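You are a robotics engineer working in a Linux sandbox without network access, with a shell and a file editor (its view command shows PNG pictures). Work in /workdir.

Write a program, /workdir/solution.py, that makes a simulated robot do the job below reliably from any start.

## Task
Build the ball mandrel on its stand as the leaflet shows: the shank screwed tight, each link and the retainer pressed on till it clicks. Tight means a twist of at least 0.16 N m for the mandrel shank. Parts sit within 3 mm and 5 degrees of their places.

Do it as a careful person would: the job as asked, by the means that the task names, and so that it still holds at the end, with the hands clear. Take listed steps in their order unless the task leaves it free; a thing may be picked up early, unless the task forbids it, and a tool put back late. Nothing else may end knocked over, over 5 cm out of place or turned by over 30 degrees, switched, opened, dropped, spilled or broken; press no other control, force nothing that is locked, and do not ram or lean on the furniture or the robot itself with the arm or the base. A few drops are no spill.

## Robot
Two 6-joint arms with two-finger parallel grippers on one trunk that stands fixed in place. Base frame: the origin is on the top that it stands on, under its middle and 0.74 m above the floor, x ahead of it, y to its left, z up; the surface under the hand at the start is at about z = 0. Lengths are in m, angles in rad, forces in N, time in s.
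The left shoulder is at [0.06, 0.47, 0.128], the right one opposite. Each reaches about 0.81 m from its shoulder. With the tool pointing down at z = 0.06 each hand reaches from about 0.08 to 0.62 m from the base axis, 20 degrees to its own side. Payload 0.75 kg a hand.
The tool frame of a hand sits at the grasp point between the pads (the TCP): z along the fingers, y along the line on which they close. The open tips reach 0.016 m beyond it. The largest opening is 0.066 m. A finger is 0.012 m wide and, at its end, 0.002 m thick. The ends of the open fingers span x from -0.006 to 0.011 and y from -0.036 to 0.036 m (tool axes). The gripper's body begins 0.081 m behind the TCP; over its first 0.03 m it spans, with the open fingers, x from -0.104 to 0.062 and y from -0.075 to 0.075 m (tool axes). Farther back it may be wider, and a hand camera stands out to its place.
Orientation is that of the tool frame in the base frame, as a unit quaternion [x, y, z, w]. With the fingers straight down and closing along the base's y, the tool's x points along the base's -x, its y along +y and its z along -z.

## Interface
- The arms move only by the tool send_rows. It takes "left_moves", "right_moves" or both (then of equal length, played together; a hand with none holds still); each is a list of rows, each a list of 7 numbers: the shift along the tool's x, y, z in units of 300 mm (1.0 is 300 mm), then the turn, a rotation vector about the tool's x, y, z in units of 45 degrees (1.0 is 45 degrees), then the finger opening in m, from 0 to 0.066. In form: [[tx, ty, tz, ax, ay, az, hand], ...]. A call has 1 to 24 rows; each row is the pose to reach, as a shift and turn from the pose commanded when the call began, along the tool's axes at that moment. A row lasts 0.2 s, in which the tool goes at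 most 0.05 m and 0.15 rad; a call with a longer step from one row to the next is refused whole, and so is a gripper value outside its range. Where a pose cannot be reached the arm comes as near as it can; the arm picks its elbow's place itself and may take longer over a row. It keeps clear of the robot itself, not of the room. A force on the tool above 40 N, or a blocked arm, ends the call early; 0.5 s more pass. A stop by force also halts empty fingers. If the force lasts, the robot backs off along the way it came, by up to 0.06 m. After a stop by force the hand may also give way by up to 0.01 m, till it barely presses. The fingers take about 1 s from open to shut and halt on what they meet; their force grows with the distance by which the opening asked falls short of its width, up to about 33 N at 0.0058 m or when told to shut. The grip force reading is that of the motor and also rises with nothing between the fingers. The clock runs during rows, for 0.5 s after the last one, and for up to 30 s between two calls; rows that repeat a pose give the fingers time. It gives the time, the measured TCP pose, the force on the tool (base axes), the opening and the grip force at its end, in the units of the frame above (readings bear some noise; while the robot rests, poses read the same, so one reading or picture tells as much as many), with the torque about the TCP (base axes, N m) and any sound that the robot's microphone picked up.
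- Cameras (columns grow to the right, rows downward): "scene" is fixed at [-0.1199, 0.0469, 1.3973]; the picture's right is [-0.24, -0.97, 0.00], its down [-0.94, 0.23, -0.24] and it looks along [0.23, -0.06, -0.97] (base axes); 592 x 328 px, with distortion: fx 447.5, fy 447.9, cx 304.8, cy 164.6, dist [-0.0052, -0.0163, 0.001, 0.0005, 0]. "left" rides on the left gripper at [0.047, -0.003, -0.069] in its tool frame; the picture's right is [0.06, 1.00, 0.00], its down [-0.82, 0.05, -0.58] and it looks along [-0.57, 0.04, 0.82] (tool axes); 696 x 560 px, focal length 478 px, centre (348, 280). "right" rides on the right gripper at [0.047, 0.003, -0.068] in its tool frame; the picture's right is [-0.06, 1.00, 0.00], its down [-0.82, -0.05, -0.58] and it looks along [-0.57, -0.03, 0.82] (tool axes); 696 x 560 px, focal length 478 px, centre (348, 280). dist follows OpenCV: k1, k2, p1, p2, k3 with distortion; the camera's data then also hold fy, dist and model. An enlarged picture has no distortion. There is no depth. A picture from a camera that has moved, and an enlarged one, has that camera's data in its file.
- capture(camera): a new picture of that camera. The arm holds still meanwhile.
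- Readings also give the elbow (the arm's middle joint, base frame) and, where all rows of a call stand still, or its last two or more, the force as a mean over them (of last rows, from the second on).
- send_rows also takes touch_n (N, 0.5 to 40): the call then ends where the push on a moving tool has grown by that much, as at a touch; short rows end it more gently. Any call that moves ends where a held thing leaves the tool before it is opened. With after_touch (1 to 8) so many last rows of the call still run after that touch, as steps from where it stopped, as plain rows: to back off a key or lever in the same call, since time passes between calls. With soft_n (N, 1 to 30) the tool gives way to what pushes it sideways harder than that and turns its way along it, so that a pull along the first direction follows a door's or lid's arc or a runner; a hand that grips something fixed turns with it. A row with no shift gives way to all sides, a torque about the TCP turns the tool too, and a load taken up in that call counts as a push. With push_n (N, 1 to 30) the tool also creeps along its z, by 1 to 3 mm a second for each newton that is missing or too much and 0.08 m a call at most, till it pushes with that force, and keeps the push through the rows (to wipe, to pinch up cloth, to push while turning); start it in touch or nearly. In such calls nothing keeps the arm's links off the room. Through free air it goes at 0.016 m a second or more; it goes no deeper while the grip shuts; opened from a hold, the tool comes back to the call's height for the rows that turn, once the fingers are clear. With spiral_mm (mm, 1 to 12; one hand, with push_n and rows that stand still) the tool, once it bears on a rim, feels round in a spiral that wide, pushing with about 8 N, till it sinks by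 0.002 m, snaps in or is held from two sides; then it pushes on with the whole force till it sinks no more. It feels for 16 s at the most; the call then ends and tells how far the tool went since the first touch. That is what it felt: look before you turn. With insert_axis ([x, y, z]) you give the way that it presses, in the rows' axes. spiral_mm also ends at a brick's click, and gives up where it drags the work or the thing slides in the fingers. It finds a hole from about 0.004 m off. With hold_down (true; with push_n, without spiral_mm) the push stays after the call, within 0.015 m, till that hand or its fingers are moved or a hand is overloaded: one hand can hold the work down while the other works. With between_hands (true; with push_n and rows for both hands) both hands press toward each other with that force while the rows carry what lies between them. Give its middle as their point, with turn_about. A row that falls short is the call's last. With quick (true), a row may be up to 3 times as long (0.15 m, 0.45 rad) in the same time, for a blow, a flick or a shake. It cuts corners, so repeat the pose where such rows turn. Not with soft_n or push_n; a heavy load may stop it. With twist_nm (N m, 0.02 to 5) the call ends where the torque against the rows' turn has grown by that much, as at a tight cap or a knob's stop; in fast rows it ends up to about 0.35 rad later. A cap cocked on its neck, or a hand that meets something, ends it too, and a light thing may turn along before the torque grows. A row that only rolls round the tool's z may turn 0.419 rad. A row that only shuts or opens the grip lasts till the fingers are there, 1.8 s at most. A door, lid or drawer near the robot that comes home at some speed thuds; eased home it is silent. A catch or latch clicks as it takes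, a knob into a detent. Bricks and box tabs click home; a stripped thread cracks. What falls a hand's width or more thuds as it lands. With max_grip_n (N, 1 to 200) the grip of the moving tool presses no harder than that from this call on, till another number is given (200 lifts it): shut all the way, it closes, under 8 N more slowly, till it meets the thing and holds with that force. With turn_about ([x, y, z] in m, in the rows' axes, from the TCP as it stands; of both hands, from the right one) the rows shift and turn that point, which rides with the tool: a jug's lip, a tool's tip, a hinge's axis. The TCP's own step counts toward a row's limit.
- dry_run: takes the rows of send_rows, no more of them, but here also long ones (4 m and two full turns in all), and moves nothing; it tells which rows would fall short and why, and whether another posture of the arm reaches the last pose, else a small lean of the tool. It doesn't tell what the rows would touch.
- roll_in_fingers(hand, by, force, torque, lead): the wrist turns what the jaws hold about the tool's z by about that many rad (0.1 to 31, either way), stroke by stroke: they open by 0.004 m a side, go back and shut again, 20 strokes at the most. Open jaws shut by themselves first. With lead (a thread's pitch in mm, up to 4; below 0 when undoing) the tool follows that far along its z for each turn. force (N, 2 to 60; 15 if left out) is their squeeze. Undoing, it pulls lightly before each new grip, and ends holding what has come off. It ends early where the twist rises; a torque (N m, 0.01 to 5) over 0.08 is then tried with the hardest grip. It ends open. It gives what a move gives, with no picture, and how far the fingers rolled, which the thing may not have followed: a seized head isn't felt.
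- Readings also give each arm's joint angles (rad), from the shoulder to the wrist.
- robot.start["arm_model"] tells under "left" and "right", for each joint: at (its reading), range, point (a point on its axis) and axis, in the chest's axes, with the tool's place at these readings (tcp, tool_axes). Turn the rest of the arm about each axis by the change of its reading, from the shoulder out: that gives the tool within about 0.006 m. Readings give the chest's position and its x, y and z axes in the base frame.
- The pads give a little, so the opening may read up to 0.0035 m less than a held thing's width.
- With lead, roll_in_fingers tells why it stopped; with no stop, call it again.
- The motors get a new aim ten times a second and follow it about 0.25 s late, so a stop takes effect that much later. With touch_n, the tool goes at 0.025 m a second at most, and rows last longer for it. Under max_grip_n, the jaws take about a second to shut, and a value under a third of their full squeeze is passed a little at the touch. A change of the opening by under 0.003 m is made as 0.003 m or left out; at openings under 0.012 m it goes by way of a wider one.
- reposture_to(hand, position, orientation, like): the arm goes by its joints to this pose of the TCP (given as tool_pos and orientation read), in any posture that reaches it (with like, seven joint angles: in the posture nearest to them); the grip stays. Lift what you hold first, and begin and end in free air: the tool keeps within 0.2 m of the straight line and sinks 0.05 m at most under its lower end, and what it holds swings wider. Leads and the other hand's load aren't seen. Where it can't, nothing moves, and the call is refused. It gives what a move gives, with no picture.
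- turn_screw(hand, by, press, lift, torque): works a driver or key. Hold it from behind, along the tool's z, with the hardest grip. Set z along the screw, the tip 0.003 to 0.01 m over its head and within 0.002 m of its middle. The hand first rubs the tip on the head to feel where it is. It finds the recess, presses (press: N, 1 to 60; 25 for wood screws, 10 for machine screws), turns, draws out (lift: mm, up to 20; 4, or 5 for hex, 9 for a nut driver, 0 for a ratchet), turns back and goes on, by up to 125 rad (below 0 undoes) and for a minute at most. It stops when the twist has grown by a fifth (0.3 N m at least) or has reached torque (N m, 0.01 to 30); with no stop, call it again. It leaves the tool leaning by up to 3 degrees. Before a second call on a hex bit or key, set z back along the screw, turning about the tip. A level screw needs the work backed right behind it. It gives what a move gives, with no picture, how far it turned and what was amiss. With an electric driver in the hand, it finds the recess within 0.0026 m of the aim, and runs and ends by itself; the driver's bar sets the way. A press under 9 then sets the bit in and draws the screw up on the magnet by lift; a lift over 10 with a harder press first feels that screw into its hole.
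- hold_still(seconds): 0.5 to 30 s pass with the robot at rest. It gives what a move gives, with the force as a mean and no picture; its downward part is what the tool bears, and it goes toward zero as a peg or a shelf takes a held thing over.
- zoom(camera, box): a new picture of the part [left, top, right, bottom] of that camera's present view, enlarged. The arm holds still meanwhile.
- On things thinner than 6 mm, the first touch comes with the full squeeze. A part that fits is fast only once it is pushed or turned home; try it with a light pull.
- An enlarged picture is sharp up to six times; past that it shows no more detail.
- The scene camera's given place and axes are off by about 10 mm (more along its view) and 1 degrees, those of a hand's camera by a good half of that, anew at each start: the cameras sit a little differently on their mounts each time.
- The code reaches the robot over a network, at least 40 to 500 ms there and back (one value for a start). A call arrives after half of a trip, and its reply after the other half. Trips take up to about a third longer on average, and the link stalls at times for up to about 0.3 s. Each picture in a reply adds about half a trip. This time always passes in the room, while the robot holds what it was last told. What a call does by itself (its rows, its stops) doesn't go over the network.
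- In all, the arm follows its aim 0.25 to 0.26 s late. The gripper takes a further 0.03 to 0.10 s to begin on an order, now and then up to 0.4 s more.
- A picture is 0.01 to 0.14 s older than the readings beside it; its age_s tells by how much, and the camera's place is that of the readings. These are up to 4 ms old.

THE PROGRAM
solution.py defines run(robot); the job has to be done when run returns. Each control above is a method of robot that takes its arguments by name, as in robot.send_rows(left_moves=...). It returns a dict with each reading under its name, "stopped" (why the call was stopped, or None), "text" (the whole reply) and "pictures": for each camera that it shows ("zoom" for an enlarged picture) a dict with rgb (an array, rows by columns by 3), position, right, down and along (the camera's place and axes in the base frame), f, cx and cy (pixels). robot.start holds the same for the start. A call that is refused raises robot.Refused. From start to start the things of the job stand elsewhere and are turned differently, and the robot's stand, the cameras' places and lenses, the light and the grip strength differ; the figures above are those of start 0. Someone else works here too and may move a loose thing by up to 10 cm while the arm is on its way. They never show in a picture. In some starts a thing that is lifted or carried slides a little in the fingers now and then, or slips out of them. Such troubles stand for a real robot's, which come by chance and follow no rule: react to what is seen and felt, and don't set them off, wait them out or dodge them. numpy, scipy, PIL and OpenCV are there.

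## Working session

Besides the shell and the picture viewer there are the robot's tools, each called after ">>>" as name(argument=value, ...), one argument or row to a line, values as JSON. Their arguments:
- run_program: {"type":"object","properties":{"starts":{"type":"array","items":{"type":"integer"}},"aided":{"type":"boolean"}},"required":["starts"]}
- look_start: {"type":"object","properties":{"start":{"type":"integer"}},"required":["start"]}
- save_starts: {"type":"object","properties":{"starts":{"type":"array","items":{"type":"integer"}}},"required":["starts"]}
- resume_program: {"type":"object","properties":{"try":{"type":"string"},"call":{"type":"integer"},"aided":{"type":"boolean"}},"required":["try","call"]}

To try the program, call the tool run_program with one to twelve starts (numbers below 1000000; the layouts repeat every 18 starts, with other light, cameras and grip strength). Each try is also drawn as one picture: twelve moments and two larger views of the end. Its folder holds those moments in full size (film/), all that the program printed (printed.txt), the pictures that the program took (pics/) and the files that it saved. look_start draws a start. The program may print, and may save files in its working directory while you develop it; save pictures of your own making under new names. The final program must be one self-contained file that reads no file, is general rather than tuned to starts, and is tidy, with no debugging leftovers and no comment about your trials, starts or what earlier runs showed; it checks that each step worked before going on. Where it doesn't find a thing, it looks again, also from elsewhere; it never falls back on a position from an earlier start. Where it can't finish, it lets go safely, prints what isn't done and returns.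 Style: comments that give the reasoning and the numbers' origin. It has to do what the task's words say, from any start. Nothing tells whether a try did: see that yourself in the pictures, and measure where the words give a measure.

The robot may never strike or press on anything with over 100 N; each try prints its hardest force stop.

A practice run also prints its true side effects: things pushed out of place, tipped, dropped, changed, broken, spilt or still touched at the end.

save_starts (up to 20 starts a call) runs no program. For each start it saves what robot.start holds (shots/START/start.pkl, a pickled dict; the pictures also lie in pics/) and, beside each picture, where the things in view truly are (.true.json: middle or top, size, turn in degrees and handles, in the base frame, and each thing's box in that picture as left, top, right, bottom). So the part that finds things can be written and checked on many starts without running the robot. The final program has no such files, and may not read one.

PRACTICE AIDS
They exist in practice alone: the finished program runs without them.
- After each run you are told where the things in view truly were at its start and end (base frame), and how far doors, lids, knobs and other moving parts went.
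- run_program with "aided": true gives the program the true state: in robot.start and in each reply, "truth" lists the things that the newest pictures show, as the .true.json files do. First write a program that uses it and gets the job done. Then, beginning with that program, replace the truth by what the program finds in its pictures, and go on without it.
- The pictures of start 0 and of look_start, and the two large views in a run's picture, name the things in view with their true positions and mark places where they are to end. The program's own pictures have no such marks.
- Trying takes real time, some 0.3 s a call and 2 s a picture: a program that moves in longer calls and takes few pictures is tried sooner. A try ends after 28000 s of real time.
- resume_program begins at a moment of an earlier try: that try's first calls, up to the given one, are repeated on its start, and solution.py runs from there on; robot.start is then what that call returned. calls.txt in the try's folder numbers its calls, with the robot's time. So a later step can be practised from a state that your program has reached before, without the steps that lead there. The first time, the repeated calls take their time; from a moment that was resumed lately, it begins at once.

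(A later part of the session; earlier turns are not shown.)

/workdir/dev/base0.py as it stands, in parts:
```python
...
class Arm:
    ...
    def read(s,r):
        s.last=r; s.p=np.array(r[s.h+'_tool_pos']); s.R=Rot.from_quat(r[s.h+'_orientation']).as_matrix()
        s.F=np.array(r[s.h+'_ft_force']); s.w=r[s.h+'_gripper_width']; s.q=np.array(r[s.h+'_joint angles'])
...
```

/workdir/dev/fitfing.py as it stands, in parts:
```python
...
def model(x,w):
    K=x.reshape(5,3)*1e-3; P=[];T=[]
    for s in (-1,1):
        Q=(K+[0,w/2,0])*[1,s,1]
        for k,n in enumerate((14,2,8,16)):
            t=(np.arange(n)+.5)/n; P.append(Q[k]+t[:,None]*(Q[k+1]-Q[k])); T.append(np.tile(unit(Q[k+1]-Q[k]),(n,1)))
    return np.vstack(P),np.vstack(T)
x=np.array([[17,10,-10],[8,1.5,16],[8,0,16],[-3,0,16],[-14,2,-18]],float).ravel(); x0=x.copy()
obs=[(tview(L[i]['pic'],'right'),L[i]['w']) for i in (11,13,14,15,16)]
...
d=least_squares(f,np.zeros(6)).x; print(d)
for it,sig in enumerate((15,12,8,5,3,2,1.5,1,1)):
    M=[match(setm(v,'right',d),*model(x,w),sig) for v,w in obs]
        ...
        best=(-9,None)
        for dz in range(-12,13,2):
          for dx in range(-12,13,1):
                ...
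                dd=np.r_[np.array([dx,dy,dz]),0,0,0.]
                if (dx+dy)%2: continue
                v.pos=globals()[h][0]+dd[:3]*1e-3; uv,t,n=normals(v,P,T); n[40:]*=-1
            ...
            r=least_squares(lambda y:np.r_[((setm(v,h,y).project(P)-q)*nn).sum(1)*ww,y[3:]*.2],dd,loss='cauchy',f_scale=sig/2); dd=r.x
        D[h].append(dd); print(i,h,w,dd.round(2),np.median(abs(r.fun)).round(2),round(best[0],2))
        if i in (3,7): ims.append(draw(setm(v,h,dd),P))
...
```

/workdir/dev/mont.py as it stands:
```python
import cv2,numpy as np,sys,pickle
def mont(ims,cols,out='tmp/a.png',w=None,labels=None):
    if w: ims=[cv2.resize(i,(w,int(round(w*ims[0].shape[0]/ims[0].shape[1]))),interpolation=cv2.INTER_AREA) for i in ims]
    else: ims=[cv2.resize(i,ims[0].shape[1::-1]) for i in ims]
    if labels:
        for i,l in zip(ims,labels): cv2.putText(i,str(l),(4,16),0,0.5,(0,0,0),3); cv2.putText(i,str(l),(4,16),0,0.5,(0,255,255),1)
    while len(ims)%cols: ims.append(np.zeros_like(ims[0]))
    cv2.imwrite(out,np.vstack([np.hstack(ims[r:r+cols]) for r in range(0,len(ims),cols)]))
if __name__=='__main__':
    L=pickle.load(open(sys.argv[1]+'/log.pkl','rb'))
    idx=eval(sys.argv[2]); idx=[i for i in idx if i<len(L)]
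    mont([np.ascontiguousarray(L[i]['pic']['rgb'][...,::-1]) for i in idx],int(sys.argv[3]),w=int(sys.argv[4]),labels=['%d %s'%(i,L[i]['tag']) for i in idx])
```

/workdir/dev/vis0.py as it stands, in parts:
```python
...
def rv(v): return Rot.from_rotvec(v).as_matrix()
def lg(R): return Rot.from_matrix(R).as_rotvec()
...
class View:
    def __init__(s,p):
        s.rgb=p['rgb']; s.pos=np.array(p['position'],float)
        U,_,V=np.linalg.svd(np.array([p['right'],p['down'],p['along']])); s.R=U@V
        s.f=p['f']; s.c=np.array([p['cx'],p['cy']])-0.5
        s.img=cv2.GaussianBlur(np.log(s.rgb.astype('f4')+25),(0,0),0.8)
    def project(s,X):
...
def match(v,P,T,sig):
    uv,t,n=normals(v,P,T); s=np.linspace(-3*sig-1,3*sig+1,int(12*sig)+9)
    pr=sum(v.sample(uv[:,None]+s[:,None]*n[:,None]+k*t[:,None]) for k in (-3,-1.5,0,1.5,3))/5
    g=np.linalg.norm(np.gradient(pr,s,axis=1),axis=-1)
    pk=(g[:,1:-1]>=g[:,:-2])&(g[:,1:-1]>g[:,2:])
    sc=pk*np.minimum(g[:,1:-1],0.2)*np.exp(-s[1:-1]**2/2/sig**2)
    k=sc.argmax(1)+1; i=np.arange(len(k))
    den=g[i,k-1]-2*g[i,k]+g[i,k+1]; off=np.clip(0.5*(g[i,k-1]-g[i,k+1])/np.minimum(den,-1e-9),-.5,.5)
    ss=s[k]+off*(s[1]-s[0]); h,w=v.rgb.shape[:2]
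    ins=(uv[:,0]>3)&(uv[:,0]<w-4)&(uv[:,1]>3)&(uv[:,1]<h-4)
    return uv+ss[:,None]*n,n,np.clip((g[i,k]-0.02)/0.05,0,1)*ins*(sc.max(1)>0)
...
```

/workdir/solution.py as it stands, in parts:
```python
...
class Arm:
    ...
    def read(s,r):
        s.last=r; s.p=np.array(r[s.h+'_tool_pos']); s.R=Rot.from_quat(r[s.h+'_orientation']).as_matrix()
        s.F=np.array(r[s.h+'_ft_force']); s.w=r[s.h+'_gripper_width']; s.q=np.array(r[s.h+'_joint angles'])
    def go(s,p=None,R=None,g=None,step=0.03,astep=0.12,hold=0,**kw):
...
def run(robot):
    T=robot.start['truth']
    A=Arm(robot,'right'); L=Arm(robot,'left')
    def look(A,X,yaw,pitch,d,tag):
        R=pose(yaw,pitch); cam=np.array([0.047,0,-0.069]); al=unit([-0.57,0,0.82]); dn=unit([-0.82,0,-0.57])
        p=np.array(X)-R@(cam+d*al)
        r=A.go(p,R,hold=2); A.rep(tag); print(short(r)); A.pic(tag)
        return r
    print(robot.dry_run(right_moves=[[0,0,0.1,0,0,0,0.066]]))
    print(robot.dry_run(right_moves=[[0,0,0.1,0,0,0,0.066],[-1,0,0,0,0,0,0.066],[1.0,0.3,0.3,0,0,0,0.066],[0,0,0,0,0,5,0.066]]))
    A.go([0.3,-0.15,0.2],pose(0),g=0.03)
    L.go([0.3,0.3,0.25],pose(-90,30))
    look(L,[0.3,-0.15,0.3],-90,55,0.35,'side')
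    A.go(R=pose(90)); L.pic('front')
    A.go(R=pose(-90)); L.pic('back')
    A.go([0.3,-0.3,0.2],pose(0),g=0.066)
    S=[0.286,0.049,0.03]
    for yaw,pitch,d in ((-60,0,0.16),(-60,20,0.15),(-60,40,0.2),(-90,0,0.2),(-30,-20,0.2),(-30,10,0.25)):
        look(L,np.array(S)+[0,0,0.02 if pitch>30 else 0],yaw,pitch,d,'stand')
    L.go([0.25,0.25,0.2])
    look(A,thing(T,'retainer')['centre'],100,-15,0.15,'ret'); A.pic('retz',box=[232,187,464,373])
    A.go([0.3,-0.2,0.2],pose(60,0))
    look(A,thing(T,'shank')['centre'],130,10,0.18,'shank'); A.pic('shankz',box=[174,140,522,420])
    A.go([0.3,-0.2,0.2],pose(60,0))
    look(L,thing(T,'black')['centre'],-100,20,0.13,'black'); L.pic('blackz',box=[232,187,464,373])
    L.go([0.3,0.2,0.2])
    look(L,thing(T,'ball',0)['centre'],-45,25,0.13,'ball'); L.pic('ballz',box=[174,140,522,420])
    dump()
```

View /workdir/tmp/a.png

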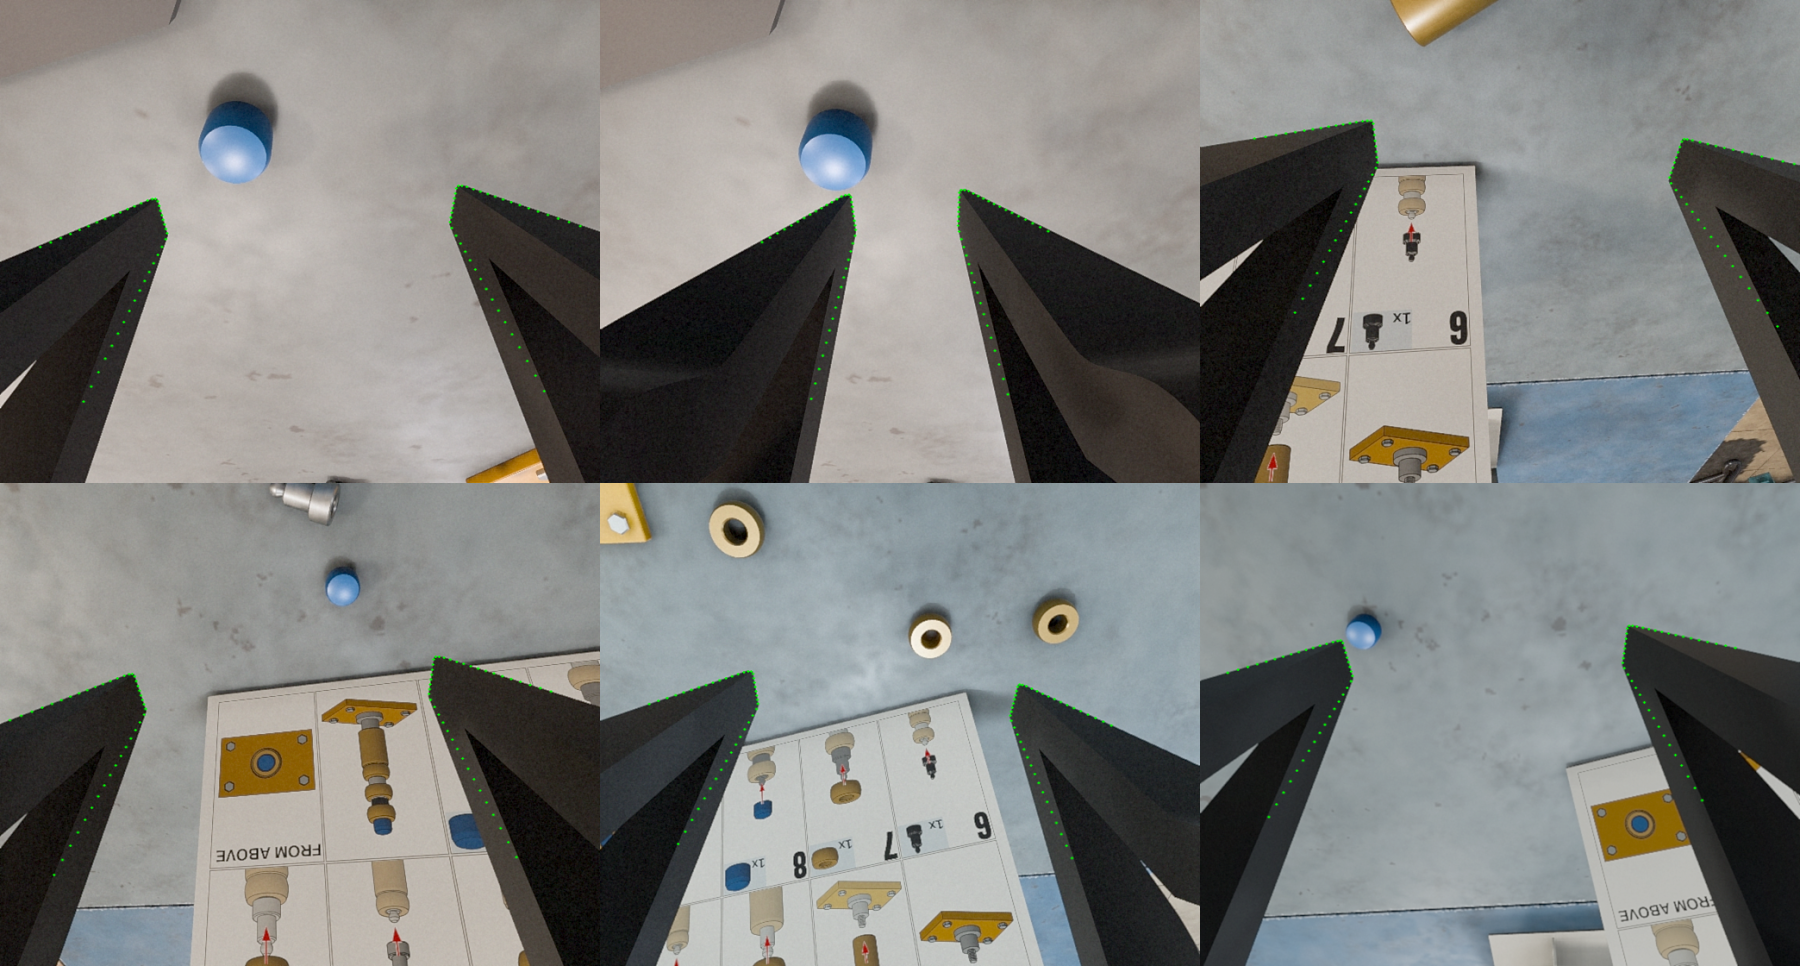

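```bash
cd /workdir; python3 - <<'EOF'
s=open('dev/vis0.py').read()
s=s.replace("s.img=cv2.GaussianBlur(np.log(s.rgb.astype('f4')+25),(0,0),0.8)","s.img=cv2.GaussianBlur(s.rgb.astype('f4'),(0,0),0.8)")
s=s.replace("g=np.linalg.norm(np.gradient(pr,s,axis=1),axis=-1)","g=np.linalg.norm(np.gradient(pr,s,axis=1),axis=-1)/(pr.mean((1,2))[:,None]+25)")
open('dev/vis0.py','w').write(s)
s=open('dev/fitfing.py').read()
s=s.replace("[[17,10,-10],[8,1.5,16],[8,0,16],[-3,0,16],[-14,2,-18]]","[[13.1,12,-9.3],[8,1.5,16],[8,0,16],[-1.7,0,16],[-14,1.5,-24]]").replace("(15,12,8,5,3,2,1.5,1,1)","(8,8,5,3,2,1.5,1,1)")
s=s.replace("range(-12,13,2)","range(-16,17,2)").replace("if (dx+dy)%2: continue","if (dx+dy)%2 or abs(dx*.82+dz*.57)>10 or abs(dy)>9: continue").replace("D[h].append(dd); print(i,h,w,dd.round(2),np.median(abs(r.fun)).round(2),round(best[0],2))","D[h].append(dd); (np.abs(dd[3:]).max()>1.2 or np.median(abs(r.fun))>.1) and print(i,h,w,dd.round(2),np.median(abs(r.fun)).round(2),round(best[0],2))")
open('dev/fitfing.py','w').write(s)
EOF
python3 dev/fitfing.py | tail -n +9
```

```text
[0.066, 0.05, 0.037, 0.024, 0.012]
[ 3.9017 -1.6315  4.1506  0.4424  0.2065 -0.5074]
[[ 13.53  12.18  -8.81]
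 [  8.52   1.53  15.67]
 [  8.72  -0.07  15.42]
 [ -1.16  -0.09  15.41]
 [-17.07   4.92 -23.  ]] [ 4.847  -0.979   3.4994  0.7012 -0.0612 -0.3579] 0.0744997193718918
0 left 0.066 [ 7.38  1.23 -3.98 -0.66 -0.51  0.12] 0.22 0.58
0 right 0.066 [ 5.22  0.11  3.39  1.17 -0.29 -0.03] 0.2 0.56
1 left 0.0659 [-4.12  4.83 -1.89 -0.32  0.2  -0.43] 0.19 0.56
1 right 0.0659 [-0.44  4.16 -2.18  0.79  0.34 -0.3 ] 0.2 0.55
2 left 0.066 [ 0.01 -7.84 -0.46 -0.86  0.34 -0.1 ] 0.2 0.56
2 right 0.066 [-1.58 -3.62  2.49 -0.11  0.26 -0.19] 0.22 0.59
3 left 0.0661 [-7.55 -6.97 -1.3  -0.9  -0.29 -0.26] 0.13 0.59
3 right 0.0661 [ 3.34  4.36  2.66  0.49 -0.56  0.42] 0.22 0.58
4 left 0.0659 [-5.45 -1.63  8.58 -0.07  0.22 -0.33] 0.16 0.54
4 right 0.0659 [-3.78  1.36  8.   -0.32 -0.76  0.  ] 0.15 0.55
5 left 0.066 [  7.92  -0.75 -12.44   0.09  -0.36  -0.08] 0.19 0.59
5 right 0.066 [ 0.35  8.05  4.15  0.76 -0.12  0.29] 0.18 0.58
6 left 0.0661 [-2.38 -1.21 -5.87 -0.03 -0.22 -0.16] 0.19 0.6
6 right 0.0661 [ 2.15 -2.49 -0.54 -0.35 -0.3   0.58] 0.2 0.57
7 left 0.0659 [11.06  2.45 -6.92 -0.34  0.02 -0.02] 0.24 0.6
7 right 0.0659 [-1.36  4.2  -5.88  0.75 -0.05 -0.01] 0.15 0.6
8 left 0.066 [-4.45  0.21  5.91 -0.16 -0.44 -0.23] 0.15 0.6
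8 right 0.066 [-6.27  1.79 10.33 -0.02  0.35  0.43] 0.15 0.51
9 left 0.0659 [  5.86   0.67 -11.24  -0.     0.3   -0.19] 0.21 0.6
9 right 0.0659 [-3.37 -1.92 11.95  0.65  0.36 -0.2 ] 0.2 0.52
10 left 0.066 [ 4.81 -0.24 -2.6  -0.71 -0.11 -0.04] 0.21 0.59
10 right 0.066 [-4.1   6.77 -0.86  0.87 -0.33  0.21] 0.17 0.53
11 left 0.066 [ 6.49  2.57  0.38 -0.35 -0.17 -0.26] 0.24 0.57
11 right 0.066 [-6.76  1.44 -2.76  0.83  0.1   0.12] 0.17 0.57
12 left 0.0659 [ 3.49  0.8  -1.34 -0.09 -0.07 -0.03] 0.21 0.6
12 right 0.0659 [-2.15  0.37  4.73  0.21 -0.97  0.38] 0.18 0.59
13 left 0.0659 [-1.29 -0.9   2.08  0.44 -0.83  0.4 ] 0.17 0.6
13 right 0.0659 [-4.61  1.3  -5.52  0.61  0.08  0.11] 0.14 0.6
14 left 0.066 [ 6.36 -0.86 -6.35 -0.57 -0.42 -0.42] 0.27 0.55
14 right 0.066 [-3.77 -3.6   7.44  0.26 -0.69  0.69] 0.2 0.54
15 left 0.0659 [ 4.48 -1.99  0.81 -0.16 -0.33 -0.29] 0.22 0.59
15 right 0.0659 [-0.85 -3.72  4.45  0.64 -0.38 -0.18] 0.15 0.55
16 left 0.066 [ 3.43 -0.66 -7.05 -0.9  -0.38  0.42] 0.2 0.54
16 right 0.066 [-0.36  3.59 -2.1   0.13 -0.15  0.95] 0.21 0.54
17 left 0.0659 [-2.22 -2.91  6.43 -0.65  0.6  -0.28] 0.22 0.59
17 right 0.0659 [ 2.77  0.05 -5.4   0.44 -0.27  0.19] 0.16 0.58
left [ 3.4632 -0.7047 -1.6138 -0.3282 -0.1973 -0.1735] [ 1.8788 -0.7334 -2.0689 -0.3465 -0.1364 -0.1206] [5.2485 2.9635 5.584  0.3713 0.3497 0.235 ]
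right [-1.4692  1.3266  2.5783  0.5502 -0.2109  0.152 ] [-1.4212  1.2324  1.9079  0.4337 -0.1879  0.1921] [3.2277 3.4064 5.2689 0.4223 0.3855 0.3278]
```

```bash
cd /workdir; cat > dev/kin0.py <<'EOF'
from vis0 import *
L=pickle.load(open('runs/004_start0/log.pkl','rb'))+pickle.load(open('runs/005_start0/log.pkl','rb'))
S=pickle.load(open('shots/0/start.pkl','rb'))
def fk(m,q):
    p=np.array(m['tcp']); R=np.array(m['tool_axes']).T
    for j in range(6,-1,-1):
        if j==2: continue
        Q=rv(np.array(m['axis'][j])*(q[j]-m['at'][j])); p=Q@(p-m['point'][j])+m['point'][j]; R=Q@R
    return p+[0,0,.128],R
for e in L[::3]:
    p,R=fk(S['arm_model'][e['hand']],e['q']); print(e['hand'],e['q'],np.round((p-e['p'])*1e3,1),np.round(np.degrees(lg(R@e['R'].T)),2))
for i in (0,1,4,14):
  S=pickle.load(open(f'shots/{i}/start.pkl','rb'))
  for h in ('left','right'):
    m=S['arm_model'][h]; print(i,h,*fk(m,np.zeros(7))[:1],fk(m,np.zeros(7))[1].round(3).tolist())
    out=[]
    for k in (3,4,5,6):
        p=np.array(m['point'][k])
        for j in range(k-1,-1,-1):
            if j!=2: p=rv(np.array(m['axis'][j])*(-m['at'][j]))@(p-m['point'][j])+m['point'][j]
        out.append(p.round(4).tolist())
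    print(out)
EOF
python3 dev/kin0.py
```

```text
right [0.885 0.428 0.    1.513 0.002 1.206 0.887] [-0.3 -0.1 -0.2] [-0.06  0.12 -0.08]
right [0.745 0.639 0.    1.187 0.234 1.569 0.717] [ 0.5 -0.5  0.1] [-0.09  0.03 -0.05]
right [ 1.019  0.73   0.     0.993 -0.003  1.417  1.016] [ 0.6 -0.1 -0.1] [-0.01 -0.01 -0.07]
right [ 1.332  0.265  0.     1.787 -0.337  0.757  0.754] [-0.   0.2  0.2] [-0.03 -0.02  0.06]
right [ 1.288 -0.642  0.     2.66  -0.042  1.068  0.756] [ 0.3  0.1 -0.3] [-0.11 -0.01  0.07]
right [ 1.309 -0.646  0.     2.665 -0.044  1.072  0.78 ] [ 0.2 -0.2 -0.3] [-0.09 -0.03 -0.05]
left [ 0.942 -0.12   0.     2.272 -0.002  0.974  0.159] [ 0.2  0.1 -0.1] [ 0.03 -0.07  0.04]
left [ 1.292  0.337  0.     1.548 -0.009  1.264 -1.052] [ 0.3  0.2 -0. ] [-0.03  0.07  0.04]
left [ 0.667 -0.185  0.     1.82   0.867  1.002 -1.204] [ 0.1 -0.3 -0.2] [ 0.11 -0.04 -0.04]
left [ 1.105 -0.138  0.     2.443 -0.274  0.155  0.312] [ 0.2 -0.2  0.1] [-0.04  0.02 -0.02]
left [ 1.306  0.047  0.     1.812 -0.138  1.175  0.827] [0.  0.1 0.2] [ 0.03 -0.03 -0.03]
right [ 1.157  0.295  0.     1.637  0.157  1.117 -1.108] [ 0.6 -0.   0.4] [0.07 0.02 0.  ]
left [ 0.831  0.632  0.     1.307  0.319  1.009 -1.061] [0.2 0.3 0.1] [ 0.11 -0.   -0.03]
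0 left [0.1194 0.47   0.9279] [[1.0, 0.001, -0.001], [-0.001, 1.0, 0.0], [0.001, 0.0, 1.0]]
[[0.1195, 0.47, 0.3], [0.1194, 0.4701, 0.5], [0.1194, 0.47, 0.6001], [0.1194, 0.47, 0.7049]]
0 right [ 0.1194 -0.47    0.9278] [[1.0, -0.001, -0.001], [0.001, 1.0, 0.0], [0.001, 0.0, 1.0]]
[[0.1195, -0.47, 0.3], [0.1196, -0.47, 0.5001], [0.1195, -0.4701, 0.6], [0.1195, -0.47, 0.7049]]
1 left [0.1195 0.47   0.9277] [[1.0, 0.001, -0.001], [-0.001, 1.0, -0.0], [0.001, 0.0, 1.0]]
[[0.1195, 0.47, 0.3001], [0.1196, 0.47, 0.5], [0.1196, 0.47, 0.6], [0.1196, 0.4699, 0.7047]]
1 right [ 0.1195 -0.4699  0.9277] [[1.0, -0.001, -0.001], [0.001, 1.0, 0.0], [0.001, -0.0, 1.0]]
[[0.1196, -0.47, 0.3], [0.1196, -0.47, 0.5], [0.1196, -0.47, 0.6], [0.1197, -0.47, 0.7047]]
4 left [0.1195 0.47   0.9277] [[1.0, 0.001, -0.001], [-0.001, 1.0, -0.0], [0.001, 0.0, 1.0]]
[[0.1196, 0.47, 0.3], [0.1195, 0.47, 0.5], [0.1195, 0.47, 0.6], [0.1195, 0.47, 0.7047]]
4 right [ 0.1195 -0.47    0.9277] [[1.0, -0.001, -0.001], [0.001, 1.0, -0.0], [0.001, 0.0, 1.0]]
[[0.1196, -0.47, 0.3], [0.1196, -0.47, 0.5], [0.1195, -0.47, 0.6], [0.1196, -0.47, 0.7047]]
14 left [0.1194 0.4699 0.9278] [[1.0, 0.001, -0.001], [-0.001, 1.0, 0.0], [0.001, -0.0, 1.0]]
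[[0.1195, 0.47, 0.3001], [0.1196, 0.47, 0.5], [0.1195, 0.47, 0.6], [0.1196, 0.47, 0.7047]]
14 right [ 0.1196 -0.47    0.9277] [[1.0, -0.001, -0.001], [0.001, 1.0, -0.0], [0.001, 0.0, 1.0]]
[[0.1196, -0.47, 0.3], [0.1195, -0.4699, 0.5], [0.1196, -0.47, 0.6], [0.1196, -0.47, 0.7047]]
```

```bash
cd /workdir; python3 - <<'EOF'
import pickle
for i in range(18):
    d=pickle.load(open(f'shots/{i}/start.pkl','rb'))['pictures']
    print(i,d['scene'].get('model'),d['scene'].get('dist'),d['scene']['cx'],[('dist' in d[h],d[h]['f']) for h in ('left','right')])
EOF
mkdir -p src; cat > src/a_geom.py <<'EOF'
import cv2
import numpy as np
from scipy.optimize import least_squares
from scipy.spatial import ConvexHull
from scipy.spatial.transform import Rotation

MM = 1e-3
DEG = np.pi / 180
X, Y, UP = np.eye(3)


class Trouble(Exception):
    """A step did not work out; the message says what was seen or felt."""


# ---------------------------------------------------------------- poses (4 x 4 matrices)

def unit(v):
    v = np.asarray(v, float)
    return v / np.maximum(np.linalg.norm(v, axis=-1, keepdims=True), 1e-12)


def norm(v):
    return float(np.linalg.norm(v))


def rot(vector):
    return Rotation.from_rotvec(vector).as_matrix()


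def rotvec(matrix):
    return Rotation.from_matrix(matrix[:3, :3]).as_rotvec()


def frame(place=(0, 0, 0), axes=np.eye(3)):
    pose = np.eye(4)
    pose[:3, :3], pose[:3, 3] = axes, place
    return pose


def inv(pose):
    return frame(-pose[:3, :3].T @ pose[:3, 3], pose[:3, :3].T)


def put(pose, points):
    return np.asarray(points, float) @ pose[:3, :3].T + pose[:3, 3]


def shifted(pose, by):
    return frame(by) @ pose


def turned(pose, by, about):
    return frame(about - rot(by) @ about, rot(by)) @ pose


def swing(a, b):
    """The shortest turn that takes direction a to direction b."""
    axis = np.cross(a, b)
    if norm(axis) < 1e-9 and np.dot(a, b) < 0:
        return np.pi * unit(np.cross(a, [0.3, 0.9, 0.1]))
    return unit(axis) * np.arctan2(norm(axis), np.dot(a, b))


def gap(goal, pose):
    """Shift and turn (base axes) that lead from pose to goal."""
    return np.r_[goal[:3, 3] - pose[:3, 3], rotvec(goal @ inv(pose))]


def moved(pose, step):
    return frame(pose[:3, 3] + step[:3], rot(step[3:]) @ pose[:3, :3])


def heading(angle):
    return np.array([np.cos(angle), np.sin(angle), 0.0])


def bearing(v):
    return float(np.arctan2(v[1], v[0]))


def wrap(angle):
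    return (angle + np.pi) % (2 * np.pi) - np.pi


def tool_axes(yaw, pitch):
    """Fingers down, then pitched toward the heading yaw; the hand camera trails behind them."""
    return rot(yaw * UP) @ rot(-pitch * Y) @ np.diag([-1.0, 1.0, -1.0])


EOF
cat > src/b_shapes.py <<'EOF'
# ---------------------------------------------------------------- shapes
# A shape gives the edges that an eye sees of it, and tells which points it hides.

class Lathe:
    """A turned body. Its profile lists (radius, height) in mm, from the bottom round the
    outside to the top; a third entry marks a corner that shows no line (smooth shading)."""

    CELL = 0.1 * MM

    def __init__(self, profile):
        self.r, self.z = np.array([p[:2] for p in profile], float).T * MM
        self.sharp = np.array([len(p) == 2 for p in profile])
        self.radius, self.height = self.r.max(), self.z.max()
        corners = np.round(np.c_[self.r, self.z - self.z.min()] / self.CELL).astype(np.int32) + [0, 2]
        corners[corners[:, 0] == 0, 0] = -3
        solid = np.zeros(corners.max(0)[::-1] + 3, np.uint8)
        # Shrunk by a cell, so that a point on the surface does not hide itself.
        self.solid = cv2.erode(cv2.fillPoly(solid, [corners], 1), np.ones((3, 3), np.uint8)) > 0

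    def edges(self, eye, spacing):
        r, z = self.r, self.z
        dr, dz = np.diff(r), np.diff(z)
        away, height = np.hypot(eye[0], eye[1]), eye[2]
        points, tangents = [], []
        for k in np.flatnonzero(r > 0):
            count = max(8, int(2 * np.pi * r[k] / spacing))
            phi = (np.arange(count) + 0.5) * 2 * np.pi / count
            before, after = (dz[j] * (away * np.cos(phi) - r[j]) > dr[j] * (height - z[j])
                             for j in (max(k - 1, 0), min(k, len(dr) - 1)))
            phi = phi[(before | after) if self.sharp[k] else (before ^ after)]
            points.append(np.c_[r[k] * np.cos(phi), r[k] * np.sin(phi), z[k] + 0 * phi])
            tangents.append(np.c_[-np.sin(phi), np.cos(phi), 0 * phi])
        for k in np.flatnonzero(dz > 0):
            # Outline of a cone: where its surface turns away from the eye.
            cos = (r[k] - dr[k] * (z[k] - height) / dz[k]) / max(away, 1e-9)
            count = int(np.hypot(dr[k], dz[k]) / spacing + 0.5)
            if abs(cos) < 1 and count:
                t = (np.arange(count)[:, None] + 0.5) / count
                for side in (-1, 1):
                    out = np.array([cos, side * np.sqrt(1 - cos * cos), 0])
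                    points.append((r[k] + t * dr[k]) * out + (z[k] + t * dz[k]) * UP)
                    tangents.append(np.tile(unit(dr[k] * out + dz[k] * UP), (count, 1)))
        spin = rot(bearing(eye) * UP).T
        points, tangents = np.vstack(points) @ spin, np.vstack(tangents) @ spin
        seen = ~self.hides(eye, points)
        return points[seen], tangents[seen]

    def hides(self, eye, points):
        way = unit(eye - points)
        # Fine steps off the point itself, even ones through the body's bounding ball.
        middle = np.array([0, 0, (self.z.min() + self.height) / 2])
        reach = np.hypot(self.radius, self.height - middle[2])
        through = ((middle - points) * way).sum(1)[:, None] + np.linspace(-reach, reach, 30)
        steps = np.c_[np.tile(np.geomspace(0.4, 6, 8) * MM, (len(points), 1)), through]
        steps = np.clip(steps, 0.4 * MM, np.linalg.norm(eye - points, axis=1)[:, None])
        on_ray = points[:, None] + steps[..., None] * way[:, None]
        rows = np.round((on_ray[..., 2] - self.z.min()) / self.CELL).astype(int) + 2
        cols = np.round(np.hypot(on_ray[..., 0], on_ray[..., 1]) / self.CELL).astype(int)
        last_row, last_col = np.array(self.solid.shape) - 1
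        return self.solid[np.clip(rows, 0, last_row), np.minimum(cols, last_col)].any(1)


def along_lines(corners, spacing):
    """Points and tangents along an open line through the corners."""
    points, tangents = [], []
    for a, b in zip(corners[:-1], corners[1:]):
        count = max(1, int(norm(b - a) / spacing + 0.5))
        points.append(a + (np.arange(count)[:, None] + 0.5) / count * (b - a))
        tangents.append(np.tile(unit(b - a), (count, 1)))
    return np.vstack(points), np.vstack(tangents)


class Lines:
    """Edges that are seen from every side."""

    def __init__(self, *lines):
        self.lines = lines

    def edges(self, eye, spacing):
        return tuple(map(np.vstack, zip(*(along_lines(line, spacing) for line in self.lines))))

    def hides(self, eye, points):
        return np.zeros(len(points), bool)


class Block:
    """A convex body that only hides."""

    def __init__(self, corners):
        self.planes = ConvexHull(corners).equations

    def edges(self, eye, spacing):
        return np.zeros((0, 3)), np.zeros((0, 3))

    def hides(self, eye, points):
        start = points @ self.planes[:, :3].T + self.planes[:, 3]
        rate = (eye - points) @ self.planes[:, :3].T
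        cross = -start / np.where(abs(rate) < 1e-12, 1e-12, rate)
        enter = np.where(rate < 0, cross, 0).max(1)
        leave = np.where(rate >= 0, cross, 1).min(1)
        return np.maximum(enter, 0) < np.minimum(leave, 1)


class Plate(Lines):
    """The stand's plate, 80 x 120 x 10 mm. Its rounded rim shows no crisp line, so only the
    outline counts: the foot of the sides that face the eye and the top of the others."""

    def __init__(self):
        super().__init__(np.array([[-40, -60, 0], [40, -60, 0], [40, 60, 0], [-40, 60, 0], [-40, -60, 0]]) * MM)

    def edges(self, eye, spacing):
        points, tangents = super().edges(eye, 2 * spacing)
        faces_eye = ((eye - points) * np.cross(tangents, UP)).sum(1) > 0
        points[~faces_eye, 2] = 9.5 * MM
        return points, tangents


class Group:
    """Shapes at fixed poses in one frame, which hide each other."""

    def __init__(self, members):
        self.members = list(members)

    def edges(self, eye, spacing):
        found = []
        for shape, pose in self.members:
            points, tangents = shape.edges(put(inv(pose), eye), spacing)
            points, tangents = put(pose, points), tangents @ pose[:3, :3].T
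            seen = ~Group(m for m in self.members if m[1] is not pose).hides(eye, points)
            found.append((points[seen], tangents[seen]))
        return tuple(map(np.vstack, zip(*found)))

    def hides(self, eye, points):
        hidden = np.zeros(len(points), bool)
        for shape, pose in self.members if len(points) else ():
            back = inv(pose)
            hidden |= shape.hides(put(back, eye), put(back, points))
        return hidden


# The parts' profiles, measured from close pictures of them.
SOFT = "smooth"


def pin(foot, ball):
    """The 16 mm shaft that takes a ball, and the ball end (of that radius) on top of it."""
    return [(8, foot), (8, foot + 16.8), (6.8, foot + 18), (0.72 * ball, foot + 18),
            (0.72 * ball, foot + 20, SOFT), (ball, foot + 22.5, SOFT), (ball, foot + 25, SOFT),
            (0.6 * ball, foot + 28), (0, foot + 28)]


def link(socket, ball):
    return Lathe([(0, 11), (socket, 11, SOFT), (socket, 1.2), (socket + 1.1, 0), (11.1, 0), (12, 0.9),
                  (12, 13.1), (11.1, 14)] + pin(14, ball))


SHAPES = {
    "shank": Lathe([(0, 18), (6.3, 18, SOFT), (6.3, 1.1), (7.4, 0), (18, 0), (19, 1), (19, 59), (18, 60)]
                   + pin(60, 5.5)),
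    "steel link": link(6.0, 5.0),
    "black link": link(5.3, 4.0),
    "ball": Lathe([(8.2, 16, SOFT), (8.2, 1), (9.2, 0), (16.7, 0), (18.1, 4.1, SOFT), (18.65, 8.5, SOFT),
                   (18.1, 12.9, SOFT), (16.7, 17), (9.2, 17), (8.2, 16)]),
    "retainer": Lathe([(0, 11), (4.3, 11, SOFT), (4.3, 1), (5.3, 0), (12, 0), (12, 12.5, SOFT), (10.5, 16),
                       (6, 17.5, SOFT), (0, 18)]),
}
POST_TOP, STUD_TOP = 38 * MM, 54 * MM
POST = Lathe([(0, 10), (20, 10), (20, 18), (13, 20), (13, 38), (5.6, 38, SOFT), (5.6, 52.5, SOFT),
              (4.9, 54), (0, 54)])
HEXAGON = np.array([heading(k * np.pi / 3) for k in range(7)]) * 7.1 * MM
BOLTS = Lines(*(HEXAGON + np.array([x, y, 14]) * MM for x in (-27, 27) for y in (-47, 47)))
STAND = Group([(Plate(), frame()), (BOLTS, frame()), (POST, frame())])

# One finger in tool axes (mm; y from half the opening): its outline as the hand camera sees
# it, and the corners of its bulk.
FINGER_OUTLINE = np.array([[13.5, 12.2, -8.8], [8.5, 1.5, 15.7], [8.7, -0.1, 15.4], [-1.2, -0.1, 15.4],
                           [-17.1, 4.9, -23.0]]) * MM
FINGER_BULK = np.array([[8.9, -0.2, 15.9], [8.9, 1.8, 15.9], [-1.5, -0.2, 15.9], [-1.5, 1.8, 15.9],
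                        [24, 5, -55], [23, 32, -55], [-31, 8, -55], [-28, 32, -55]]) * MM


def both_fingers(corners, opening):
    return [(corners + opening / 2 * Y) * [1, side, 1] for side in (-1, 1)]


EOF
cat > src/c_vision.py <<'EOF'
# ---------------------------------------------------------------- fitting shapes to pictures

class View:
    """A picture with its camera's pose (columns: right, down, along) and what blocks its sight."""

    def __init__(self, picture, pose=None):
        self.rgb, self.f = picture["rgb"], picture["f"]
        self.centre = np.array([picture["cx"], picture["cy"]]) - 0.5
        if "dist" in picture:
            plain = np.array([[self.f, 0, self.centre[0]], [0, self.f, self.centre[1]], [0, 0, 1]])
            lens = plain.copy()
            lens[1, 1] = picture.get("fy", self.f)
            self.rgb = cv2.undistort(self.rgb, lens, np.array(picture["dist"], float), None, plain)
        self.pose = camera_pose(picture) if pose is None else pose
        self.size = np.array(self.rgb.shape[1::-1])
        self.smooth = cv2.GaussianBlur(self.rgb.astype(np.float32), (0, 0), 0.8)
        self.blockers = []
        self.maps = {}

    @property
    def eye(self):
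        return self.pose[:3, 3]

    def depth(self, points):
        return (points - self.eye) @ self.pose[:3, 2]

    def project(self, points):
        local = (points - self.eye) @ self.pose[:3, :3]
        return self.centre + self.f * local[..., :2] / np.maximum(local[..., 2:], 1e-3)

    def ray(self, pixels):
        flat = (np.asarray(pixels, float) - self.centre) / self.f
        return np.concatenate([flat, np.ones_like(flat[..., :1])], -1) @ self.pose[:3, :3].T

    def on_level(self, pixels, height):
        ray = self.ray(pixels)
        return self.eye + ray * (height - self.eye[2]) / np.minimum(ray[..., 2:], -1e-3)

    def inside(self, pixels, margin=3):
        return ((pixels > margin) & (pixels < self.size - 1 - margin)).all(-1)

    def clear(self, points):
        return ~Group(self.blockers).hides(self.eye, points)

    def colours(self, pixels):
        pixels = np.asarray(pixels, np.float32)
        flat = pixels.reshape(-1, 1, 2) if pixels.ndim < 3 else pixels
        found = cv2.remap(self.smooth, flat, None, cv2.INTER_LINEAR, borderMode=cv2.BORDER_REPLICATE)
        return found.reshape(pixels.shape[:-1] + (3,))

    def edge_maps(self, shrink):
        """For eight directions, how clearly an edge faces that way (0 to 1), at 1 / shrink size."""
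        if shrink not in self.maps:
            small = cv2.resize(self.smooth, None, fx=1 / shrink, fy=1 / shrink, interpolation=cv2.INTER_AREA)
            dx, dy = (cv2.Sobel(small, cv2.CV_32F, k, 1 - k) / 8 for k in (1, 0))
            xx, yy, xy = (dx * dx).sum(2), (dy * dy).sum(2), (dx * dy).sum(2)
            power = (xx + yy) / (cv2.blur(small.mean(2), (7, 7)) + 25) ** 2
            strength, double = power / (power + 0.07 ** 2), np.arctan2(2 * xy, xx - yy)
            maps = np.array([strength * np.maximum(np.cos(double - k * np.pi / 4), 0) ** 2 for k in range(8)])
            # Less the mean over all directions, so that mere clutter scores nothing.
            self.maps[shrink] = np.array([cv2.GaussianBlur(m, (0, 0), 0.8) for m in maps - maps.mean(0)],
                                         np.float32)
        return self.maps[shrink]


def camera_pose(picture):
    axes = np.array([picture[k] for k in ("right", "down", "along")], float).T
    return frame(picture["position"], Rotation.from_matrix(axes).as_matrix())


def outline(view, shape, pose, spacing, everything=False):
    """A shape's edge points in sight: places, pixels and the edges' normals in the picture."""
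    points, tangents = shape.edges(put(inv(pose), view.eye), spacing)
    points, tangents = put(pose, points), tangents @ pose[:3, :3].T
    pixels = view.project(points)
    along = unit(view.project(points + 0.1 * MM * tangents) - pixels)
    keep = view.depth(points) > 0.02
    if not everything:
        keep &= view.inside(pixels) & view.clear(points)
    return points[keep], pixels[keep], along[keep, ::-1] * [1, -1]


def search(view, shape, poses, pivot, reach, grain):
    """Slides each of the poses across the picture by up to reach (m), in steps of about grain (m).
    Gives (score, pose) for each, best first; the pivot (shape axes) keeps its depth."""
    found = []
    shrink = max(1, int(round(grain * view.f / view.depth(put(poses[0], pivot)))))
    maps = view.edge_maps(shrink)
    for pose in poses:
        middle = put(pose, pivot)
        depth = view.depth(middle)
        _, pixels, normals = outline(view, shape, pose, 1.5 * grain, everything=reach > 15 * MM)
        span = int(reach * view.f / max(depth, 0.02) / shrink) + 1
        total = np.zeros((2 * span + 1, 2 * span + 1), np.float32)
        faces = np.round(np.arctan2(normals[:, 1], normals[:, 0]) / (np.pi / 8)).astype(int) % 8
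        for (u, v), k in zip(np.round((pixels + 0.5) / shrink - 0.5).astype(int) - span, faces):
            top, left = max(-v, 0), max(-u, 0)
            patch = maps[k, v + top:max(v + 2 * span + 1, 0), u + left:max(u + 2 * span + 1, 0)]
            total[top:top + patch.shape[0], left:left + patch.shape[1]] += patch
        v, u = np.unravel_index(total.argmax(), total.shape)
        by = view.pose[:3, :2] @ np.array([u - span, v - span]) * shrink * depth / view.f
        # The part is turned with the ray that leads to it, so that it looks the same there.
        new = turned(shifted(pose, by), swing(middle - view.eye, middle + by - view.eye), middle + by)
        found.append((total[v, u] / max(len(pixels), 10), new))
    return sorted(found, key=lambda item: -item[0])


def nearest_edges(view, pixels, normals, width):
    """How far along each normal (px) the picture's nearest clear edge lies, and how clear it is."""
    steps = np.arange(-2.5 * width - 1.5, 2.5 * width + 1.6, 0.5)
    line = pixels[:, None] + steps[:, None] * normals[:, None]
    side = (normals[:, ::-1] * [1, -1])[:, None]
    strips = np.array([view.colours(line + k * side) for k in (-3, -1.5, 0, 1.5, 3)])
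    colours = strips.mean(0)
    # Contrast relative to the brightness there, less what runs across the edge's direction.
    level = colours.mean((1, 2))[:, None] + 25
    slope = np.linalg.norm(np.gradient(colours, 0.5, axis=1), axis=2) / level
    aslant = np.linalg.norm(strips[3] - strips[1], axis=2) / 3 / level
    clarity = np.clip((slope - aslant - 0.015) / 0.05, 0, 1)
    peak = (slope[:, 1:-1] >= slope[:, :-2]) & (slope[:, 1:-1] > slope[:, 2:])
    merit = peak * (clarity * np.minimum(slope, 0.2) ** 0.5)[:, 1:-1] * np.exp(-0.5 * (steps[1:-1] / width) ** 2)
    rows, best = np.arange(len(pixels)), merit.argmax(1) + 1
    before, at, after = (slope[rows, best + k] for k in (-1, 0, 1))
    fine = np.clip(0.5 * (before - after) / np.minimum(before - 2 * at + after, -1e-9), -0.5, 0.5)
    return steps[best] + 0.5 * fine, clarity[rows, best] * (merit.max(1) > 0)


class Fit:
    """A fitted pose. score is the share of edges found; weight is the inverse covariance, from the
    picture alone, of a shift and a turn about the point pivot (base frame)."""

    def __init__(self, pose, score, pivot, weight):
        self.pose, self.score, self.pivot, self.weight = pose, score, pivot, weight


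def refine(view, shape, pose, pivot, prior, spread, spacing, widths=(5, 4, 3, 2, 1.5, 1.2, 1, 1)):
    """Pulls a pose onto the picture's edges. spread is the doubt about the prior pose: six
    deviations (base axes) of the pivot's place and of the turn."""
    belief = np.diag(1 / np.asarray(spread, float) ** 2)
    score, weight = 0.0, np.zeros((6, 6))
    for width in widths:
        points, pixels, normals = outline(view, shape, pose, spacing)
        if len(points) < 12:
            return Fit(pose, 0.0, put(pose, pivot), np.zeros((6, 6)))
        offsets, clarity = nearest_edges(view, pixels, normals, width)
        middle = put(pose, pivot)
        plane = np.c_[normals * view.f, -((pixels - view.centre) * normals).sum(1)]
        pull = plane @ view.pose[:3, :3].T / view.depth(points)[:, None]
        slopes = np.c_[pull, np.cross(points - middle, pull)]
        back = np.r_[put(prior, pivot) - middle, rotvec(prior @ inv(pose))]
        step = np.zeros(6)
        for _ in range(4):
            # Neighbouring points share their errors: together they count as 60 of half a pixel.
            trust = clarity / (1 + ((offsets - slopes @ step) / (0.7 * width)) ** 2)
            trust *= min(1, 60 / len(points)) / (0.5 * width) ** 2
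            weight = slopes.T @ (slopes * trust[:, None])
            step = np.linalg.solve(weight + belief, slopes.T @ (trust * offsets) + belief @ back)
        pose = shifted(turned(pose, step[3:], middle), step[:3])
        score = float(np.mean(clarity * (abs(offsets - slopes @ step) < 1.2)))
    return Fit(pose, score, put(pose, pivot), weight)


def doubt(place, turn):
    return np.r_[np.broadcast_to(place, 3) * MM, np.broadcast_to(turn, 3) * DEG]


def at_depths(view, pose, pivot, steps):
    """The pose moved along its line of sight by each of the steps (mm)."""
    return [shifted(pose, unit(put(pose, pivot) - view.eye) * step * MM) for step in steps]


EOF
cat > src/d_chain.py <<'EOF'
# ---------------------------------------------------------------- an arm's kinematics

class Chain:
    """The six joints that move, from robot.start["arm_model"], as they lie at zero readings:
    waist, shoulder and elbow place the wrist, where the axes of the last three meet."""

    MOVING = [0, 1, 3, 4, 5, 6]

    def __init__(self, model, chest):
        self.range = np.array(model["range"])[self.MOVING]
        axes, points, back = [], [], chest
        for j in self.MOVING:
            axes.append(np.round(back[:3, :3] @ model["axis"][j]))
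            points.append(put(back, model["point"][j]))
            back = turned(back, -model["at"][j] * axes[-1], points[-1])
        self.axes, self.points = np.array(axes), np.array(points)
        self.tool = frame(put(back, model["tcp"]))
        self.shoulder, elbow, self.wrist = self.points[[1, 2, 4]]
        self.upper, self.lean = norm(elbow - self.shoulder), np.arctan2(*(elbow - self.shoulder)[[0, 2]])
        self.fore, self.hand = norm(self.wrist - elbow), norm(self.tool[:3, 3] - self.wrist)

    def links(self, joints):
        """For each joint, how all beyond it has moved from the zero posture."""
        poses, pose = [], np.eye(4)
        for angle, axis, point in zip(joints, self.axes, self.points):
            turn = cv2.Rodrigues(angle * axis)[0]
            pose = pose @ frame(point - turn @ point, turn)
            poses.append(pose)
        return poses

    def forward(self, joints):
        return self.links(joints)[-1] @ self.tool

    def jacobian(self, joints):
        links = self.links(joints)
        tcp = put(links[-1], self.tool[:3, 3])
        axes = np.array([link[:3, :3] @ axis for link, axis in zip(links, self.axes)])
        points = np.array([put(link, point) for link, point in zip(links, self.points)])
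        return np.c_[np.cross(axes, tcp - points), axes].T

    def inverse(self, pose, near=None):
        """Joints for a tool pose, elbow up; of the wrist's two ways the one nearer to near.
        None where the arm is too short."""
        wrist = pose[:3, 3] - self.hand * pose[:3, 2] - self.shoulder
        span = norm(wrist)
        cos = (span ** 2 - self.upper ** 2 - self.fore ** 2) / (2 * self.upper * self.fore)
        if abs(cos) >= 1:
            return None
        bend = np.arccos(cos)
        waist = bearing(wrist)
        shoulder = (np.arctan2(np.hypot(*wrist[:2]), wrist[2]) - self.lean
                    - np.arctan2(self.fore * np.sin(bend), self.upper + self.fore * cos))
        elbow = bend + self.lean
        rest = (cv2.Rodrigues(waist * UP)[0] @ cv2.Rodrigues((shoulder + elbow) * Y)[0]).T @ pose[:3, :3]
        roll, tilt = np.arctan2(rest[1, 2], rest[0, 2]), np.arccos(np.clip(rest[2, 2], -1, 1))
        spin = np.arctan2(rest[2, 1], -rest[2, 0])
        ways = np.array([[waist, shoulder, elbow, roll, tilt, spin],
                         [waist, shoulder, elbow, wrap(roll + np.pi), -tilt, wrap(spin + np.pi)]]) * self.axes.sum(1)
        return ways[0] if near is None else min(ways, key=lambda way: abs(way - near)[3:].sum())

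    def room(self, joints):
        """How far (rad) the joints are from their limits."""
        return float(np.minimum(joints - self.range[:, 0], self.range[:, 1] - joints).min())


EOF
cat > dev/harness.py <<'EOF'


# ======================= development harness (not part of the final program)
import pickle, sys, time
np.set_printoptions(precision=4, suppress=True, linewidth=200)
EVENTS=[]
def short(r): return ' | '.join(l for l in r['text'].split('\n') if not l.startswith(('left_','right_','chest','clock','left joints','right joints')))
class Spy:
    def __init__(s,robot): s._r=robot; s.start=robot.start; s.Refused=robot.Refused; s.n=0; s.truth=robot.start.get('truth'); s.last=robot.start
    def __getattr__(s,name):
        def call(**kw):
            s.n+=1
            r=getattr(s._r,name)(**kw)
            if r.get('truth') is not None: s.truth=r['truth']
            if 'clock' in r: s.last=r
            EVENTS.append((s.n,name,kw,{k:v for k,v in r.items()}))
            return r
        return call
def dump(robot,**kw):
    for e in EVENTS:
        for p in e[3].get('pictures',{}).values():
            if isinstance(p['rgb'],np.ndarray): p['rgb']=None
    st=dict(robot.start); st['pictures']={k:{**p,'rgb':None} for k,p in st['pictures'].items()}
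    pickle.dump(dict(start=st,events=EVENTS,**kw),open('log.pkl','wb'))
def thing(T,name,k=0): return [t for t in T if name in t['name']][k]
EOF
cat > dev/exp1.py <<'EOF'
class A0:
    def __init__(s,robot,h):
        s.r=robot; s.h=h; st=robot.start
        s.ch=Chain(st['arm_model'][h],frame([0,0,0.128])); s.read(st); s.cmd=s.pose.copy(); s.g=0.066; s.log=[]
    def read(s,r):
        s.last=r; s.pose=frame(r[s.h+'_tool_pos'],Rotation.from_quat(r[s.h+'_orientation']).as_matrix()); s.q=np.array(r[s.h+'_joint angles'])[Chain.MOVING]
    def go(s,goal,hold=2):
        d=gap(goal,s.cmd); n=max(1,int(np.ceil(max(norm(d[:3])/0.035,norm(d[3:])/0.13))))
        P=[moved(s.cmd,d*i/n) for i in range(1,n+1)]+[goal]*hold
        while P:
            rows=[[*map(float,(inv(s.cmd)@p)[:3,3]/0.3),*map(float,rotvec(inv(s.cmd)@p)/(np.pi/4)),s.g] for p in P[:24]]
            r=s.r.send_rows(**{s.h+'_moves':rows}); s.cmd=P[:24][-1]; P=P[24:]; s.read(r)
            if r['stopped'] or 'out of reach' in r['text']: print(short(r)); s.cmd=s.pose.copy(); break
        s.log.append((s.r.n,s.cmd.copy()))
    def repost(s,goal):
        r=s.r.reposture_to(hand=s.h,position=[float(x) for x in goal[:3,3]],orientation=[float(x) for x in Rotation.from_matrix(goal[:3,:3]).as_quat()]); s.read(r); s.cmd=goal.copy(); print(short(r),gap(goal,s.pose)); s.log.append((s.r.n,s.cmd.copy()))
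def run(robot):
    robot=Spy(robot); rng=np.random.default_rng(1)
    p=robot.start['pictures']['scene']['position']
    S={0:(0.286,0.035),9:(0.237,0.066),12:(0.288,0.041)}[0 if abs(p[0]+.12)<.02 else 9 if p[1]>.1 else 12]
    arms={h:A0(robot,h) for h in ('left','right')}
    for h,a in arms.items():
        sg=1 if h=='left' else -1; a.repost(frame([0.28,0.33*sg,0.22],tool_axes(-sg*0.5,0)))
    for h,a in arms.items():
        sg=1 if h=='left' else -1; b=bearing(np.array([*S,0])-a.ch.shoulder)
        for dy,pitch,d in ((0,0,.2),(0,30,.17),(35,30,.17),(-35,30,.17),(-35,0,.17),(-70,0,.2),(0,0,.17),(50,0,.2),(90,0,.2),(0,-15,.17),(0,0,.3),(0,40,.28),(0,30,.17),(0,0,.2)):
            R=tool_axes(b+dy*DEG,pitch*DEG); g=frame(np.array([*S,0.03])-R@(np.array([.047,0,-.068])+d*np.array([-.574,0,.818])),R)
            q=a.ch.inverse(g,a.q)
            if q is None or a.ch.room(q)<.1: continue
            a.go(g); robot.capture(camera=h)
        a.go(frame([0.28,0.33*sg,0.22],tool_axes(-sg*0.5,0)))
    dump(robot,cmds={h:a.log for h,a in arms.items()},S=S)
EOF
cat src/[a-d]_*.py dev/harness.py dev/exp1.py > solution.py
```

```text
0 radial [-0.0052 -0.0163  0.001   0.0005  0.    ] 304.8 [(False, 478.2), (False, 478.2)]
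1 radial [-0.0052 -0.0163  0.001   0.0005  0.    ] 304.8 [(False, 478.2), (False, 478.2)]
2 radial [-0.0052 -0.0163  0.001   0.0005  0.    ] 304.8 [(False, 478.2), (False, 478.2)]
3 radial [-0.0052 -0.0163  0.001   0.0005  0.    ] 304.8 [(False, 478.2), (False, 478.2)]
4 radial [-0.0052 -0.0163  0.001   0.0005  0.    ] 304.8 [(False, 478.2), (False, 478.2)]
5 radial [-0.0052 -0.0163  0.001   0.0005  0.    ] 304.8 [(False, 478.2), (False, 478.2)]
6 radial [-0.0052 -0.0163  0.001   0.0005  0.    ] 304.8 [(False, 478.2), (False, 478.2)]
7 radial [-0.0052 -0.0163  0.001   0.0005  0.    ] 304.8 [(False, 478.2), (False, 478.2)]
8 radial [-0.0052 -0.0163  0.001   0.0005  0.    ] 304.8 [(False, 478.2), (False, 478.2)]
9 radial [-0.0052 -0.0163  0.001   0.0005  0.    ] 304.8 [(False, 478.2), (False, 478.2)]
10 radial [-0.0052 -0.0163  0.001   0.0005  0.    ] 304.8 [(False, 478.2), (False, 478.2)]
11 radial [-0.0052 -0.0163  0.001   0.0005  0.    ] 304.8 [(False, 478.2), (False, 478.2)]
12 radial [-0.0052 -0.0163  0.001   0.0005  0.    ] 304.8 [(False, 478.2), (False, 478.2)]
13 radial [-0.0052 -0.0163  0.001   0.0005  0.    ] 304.8 [(False, 478.2), (False, 478.2)]
14 radial [-0.0052 -0.0163  0.001   0.0005  0.    ] 304.8 [(False, 478.2), (False, 478.2)]
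15 radial [-0.0052 -0.0163  0.001   0.0005  0.    ] 304.8 [(False, 478.2), (False, 478.2)]
16 radial [-0.0052 -0.0163  0.001   0.0005  0.    ] 304.8 [(False, 478.2), (False, 478.2)]
17 radial [-0.0052 -0.0163  0.001   0.0005  0.    ] 304.8 [(False, 478.2), (False, 478.2)]
```

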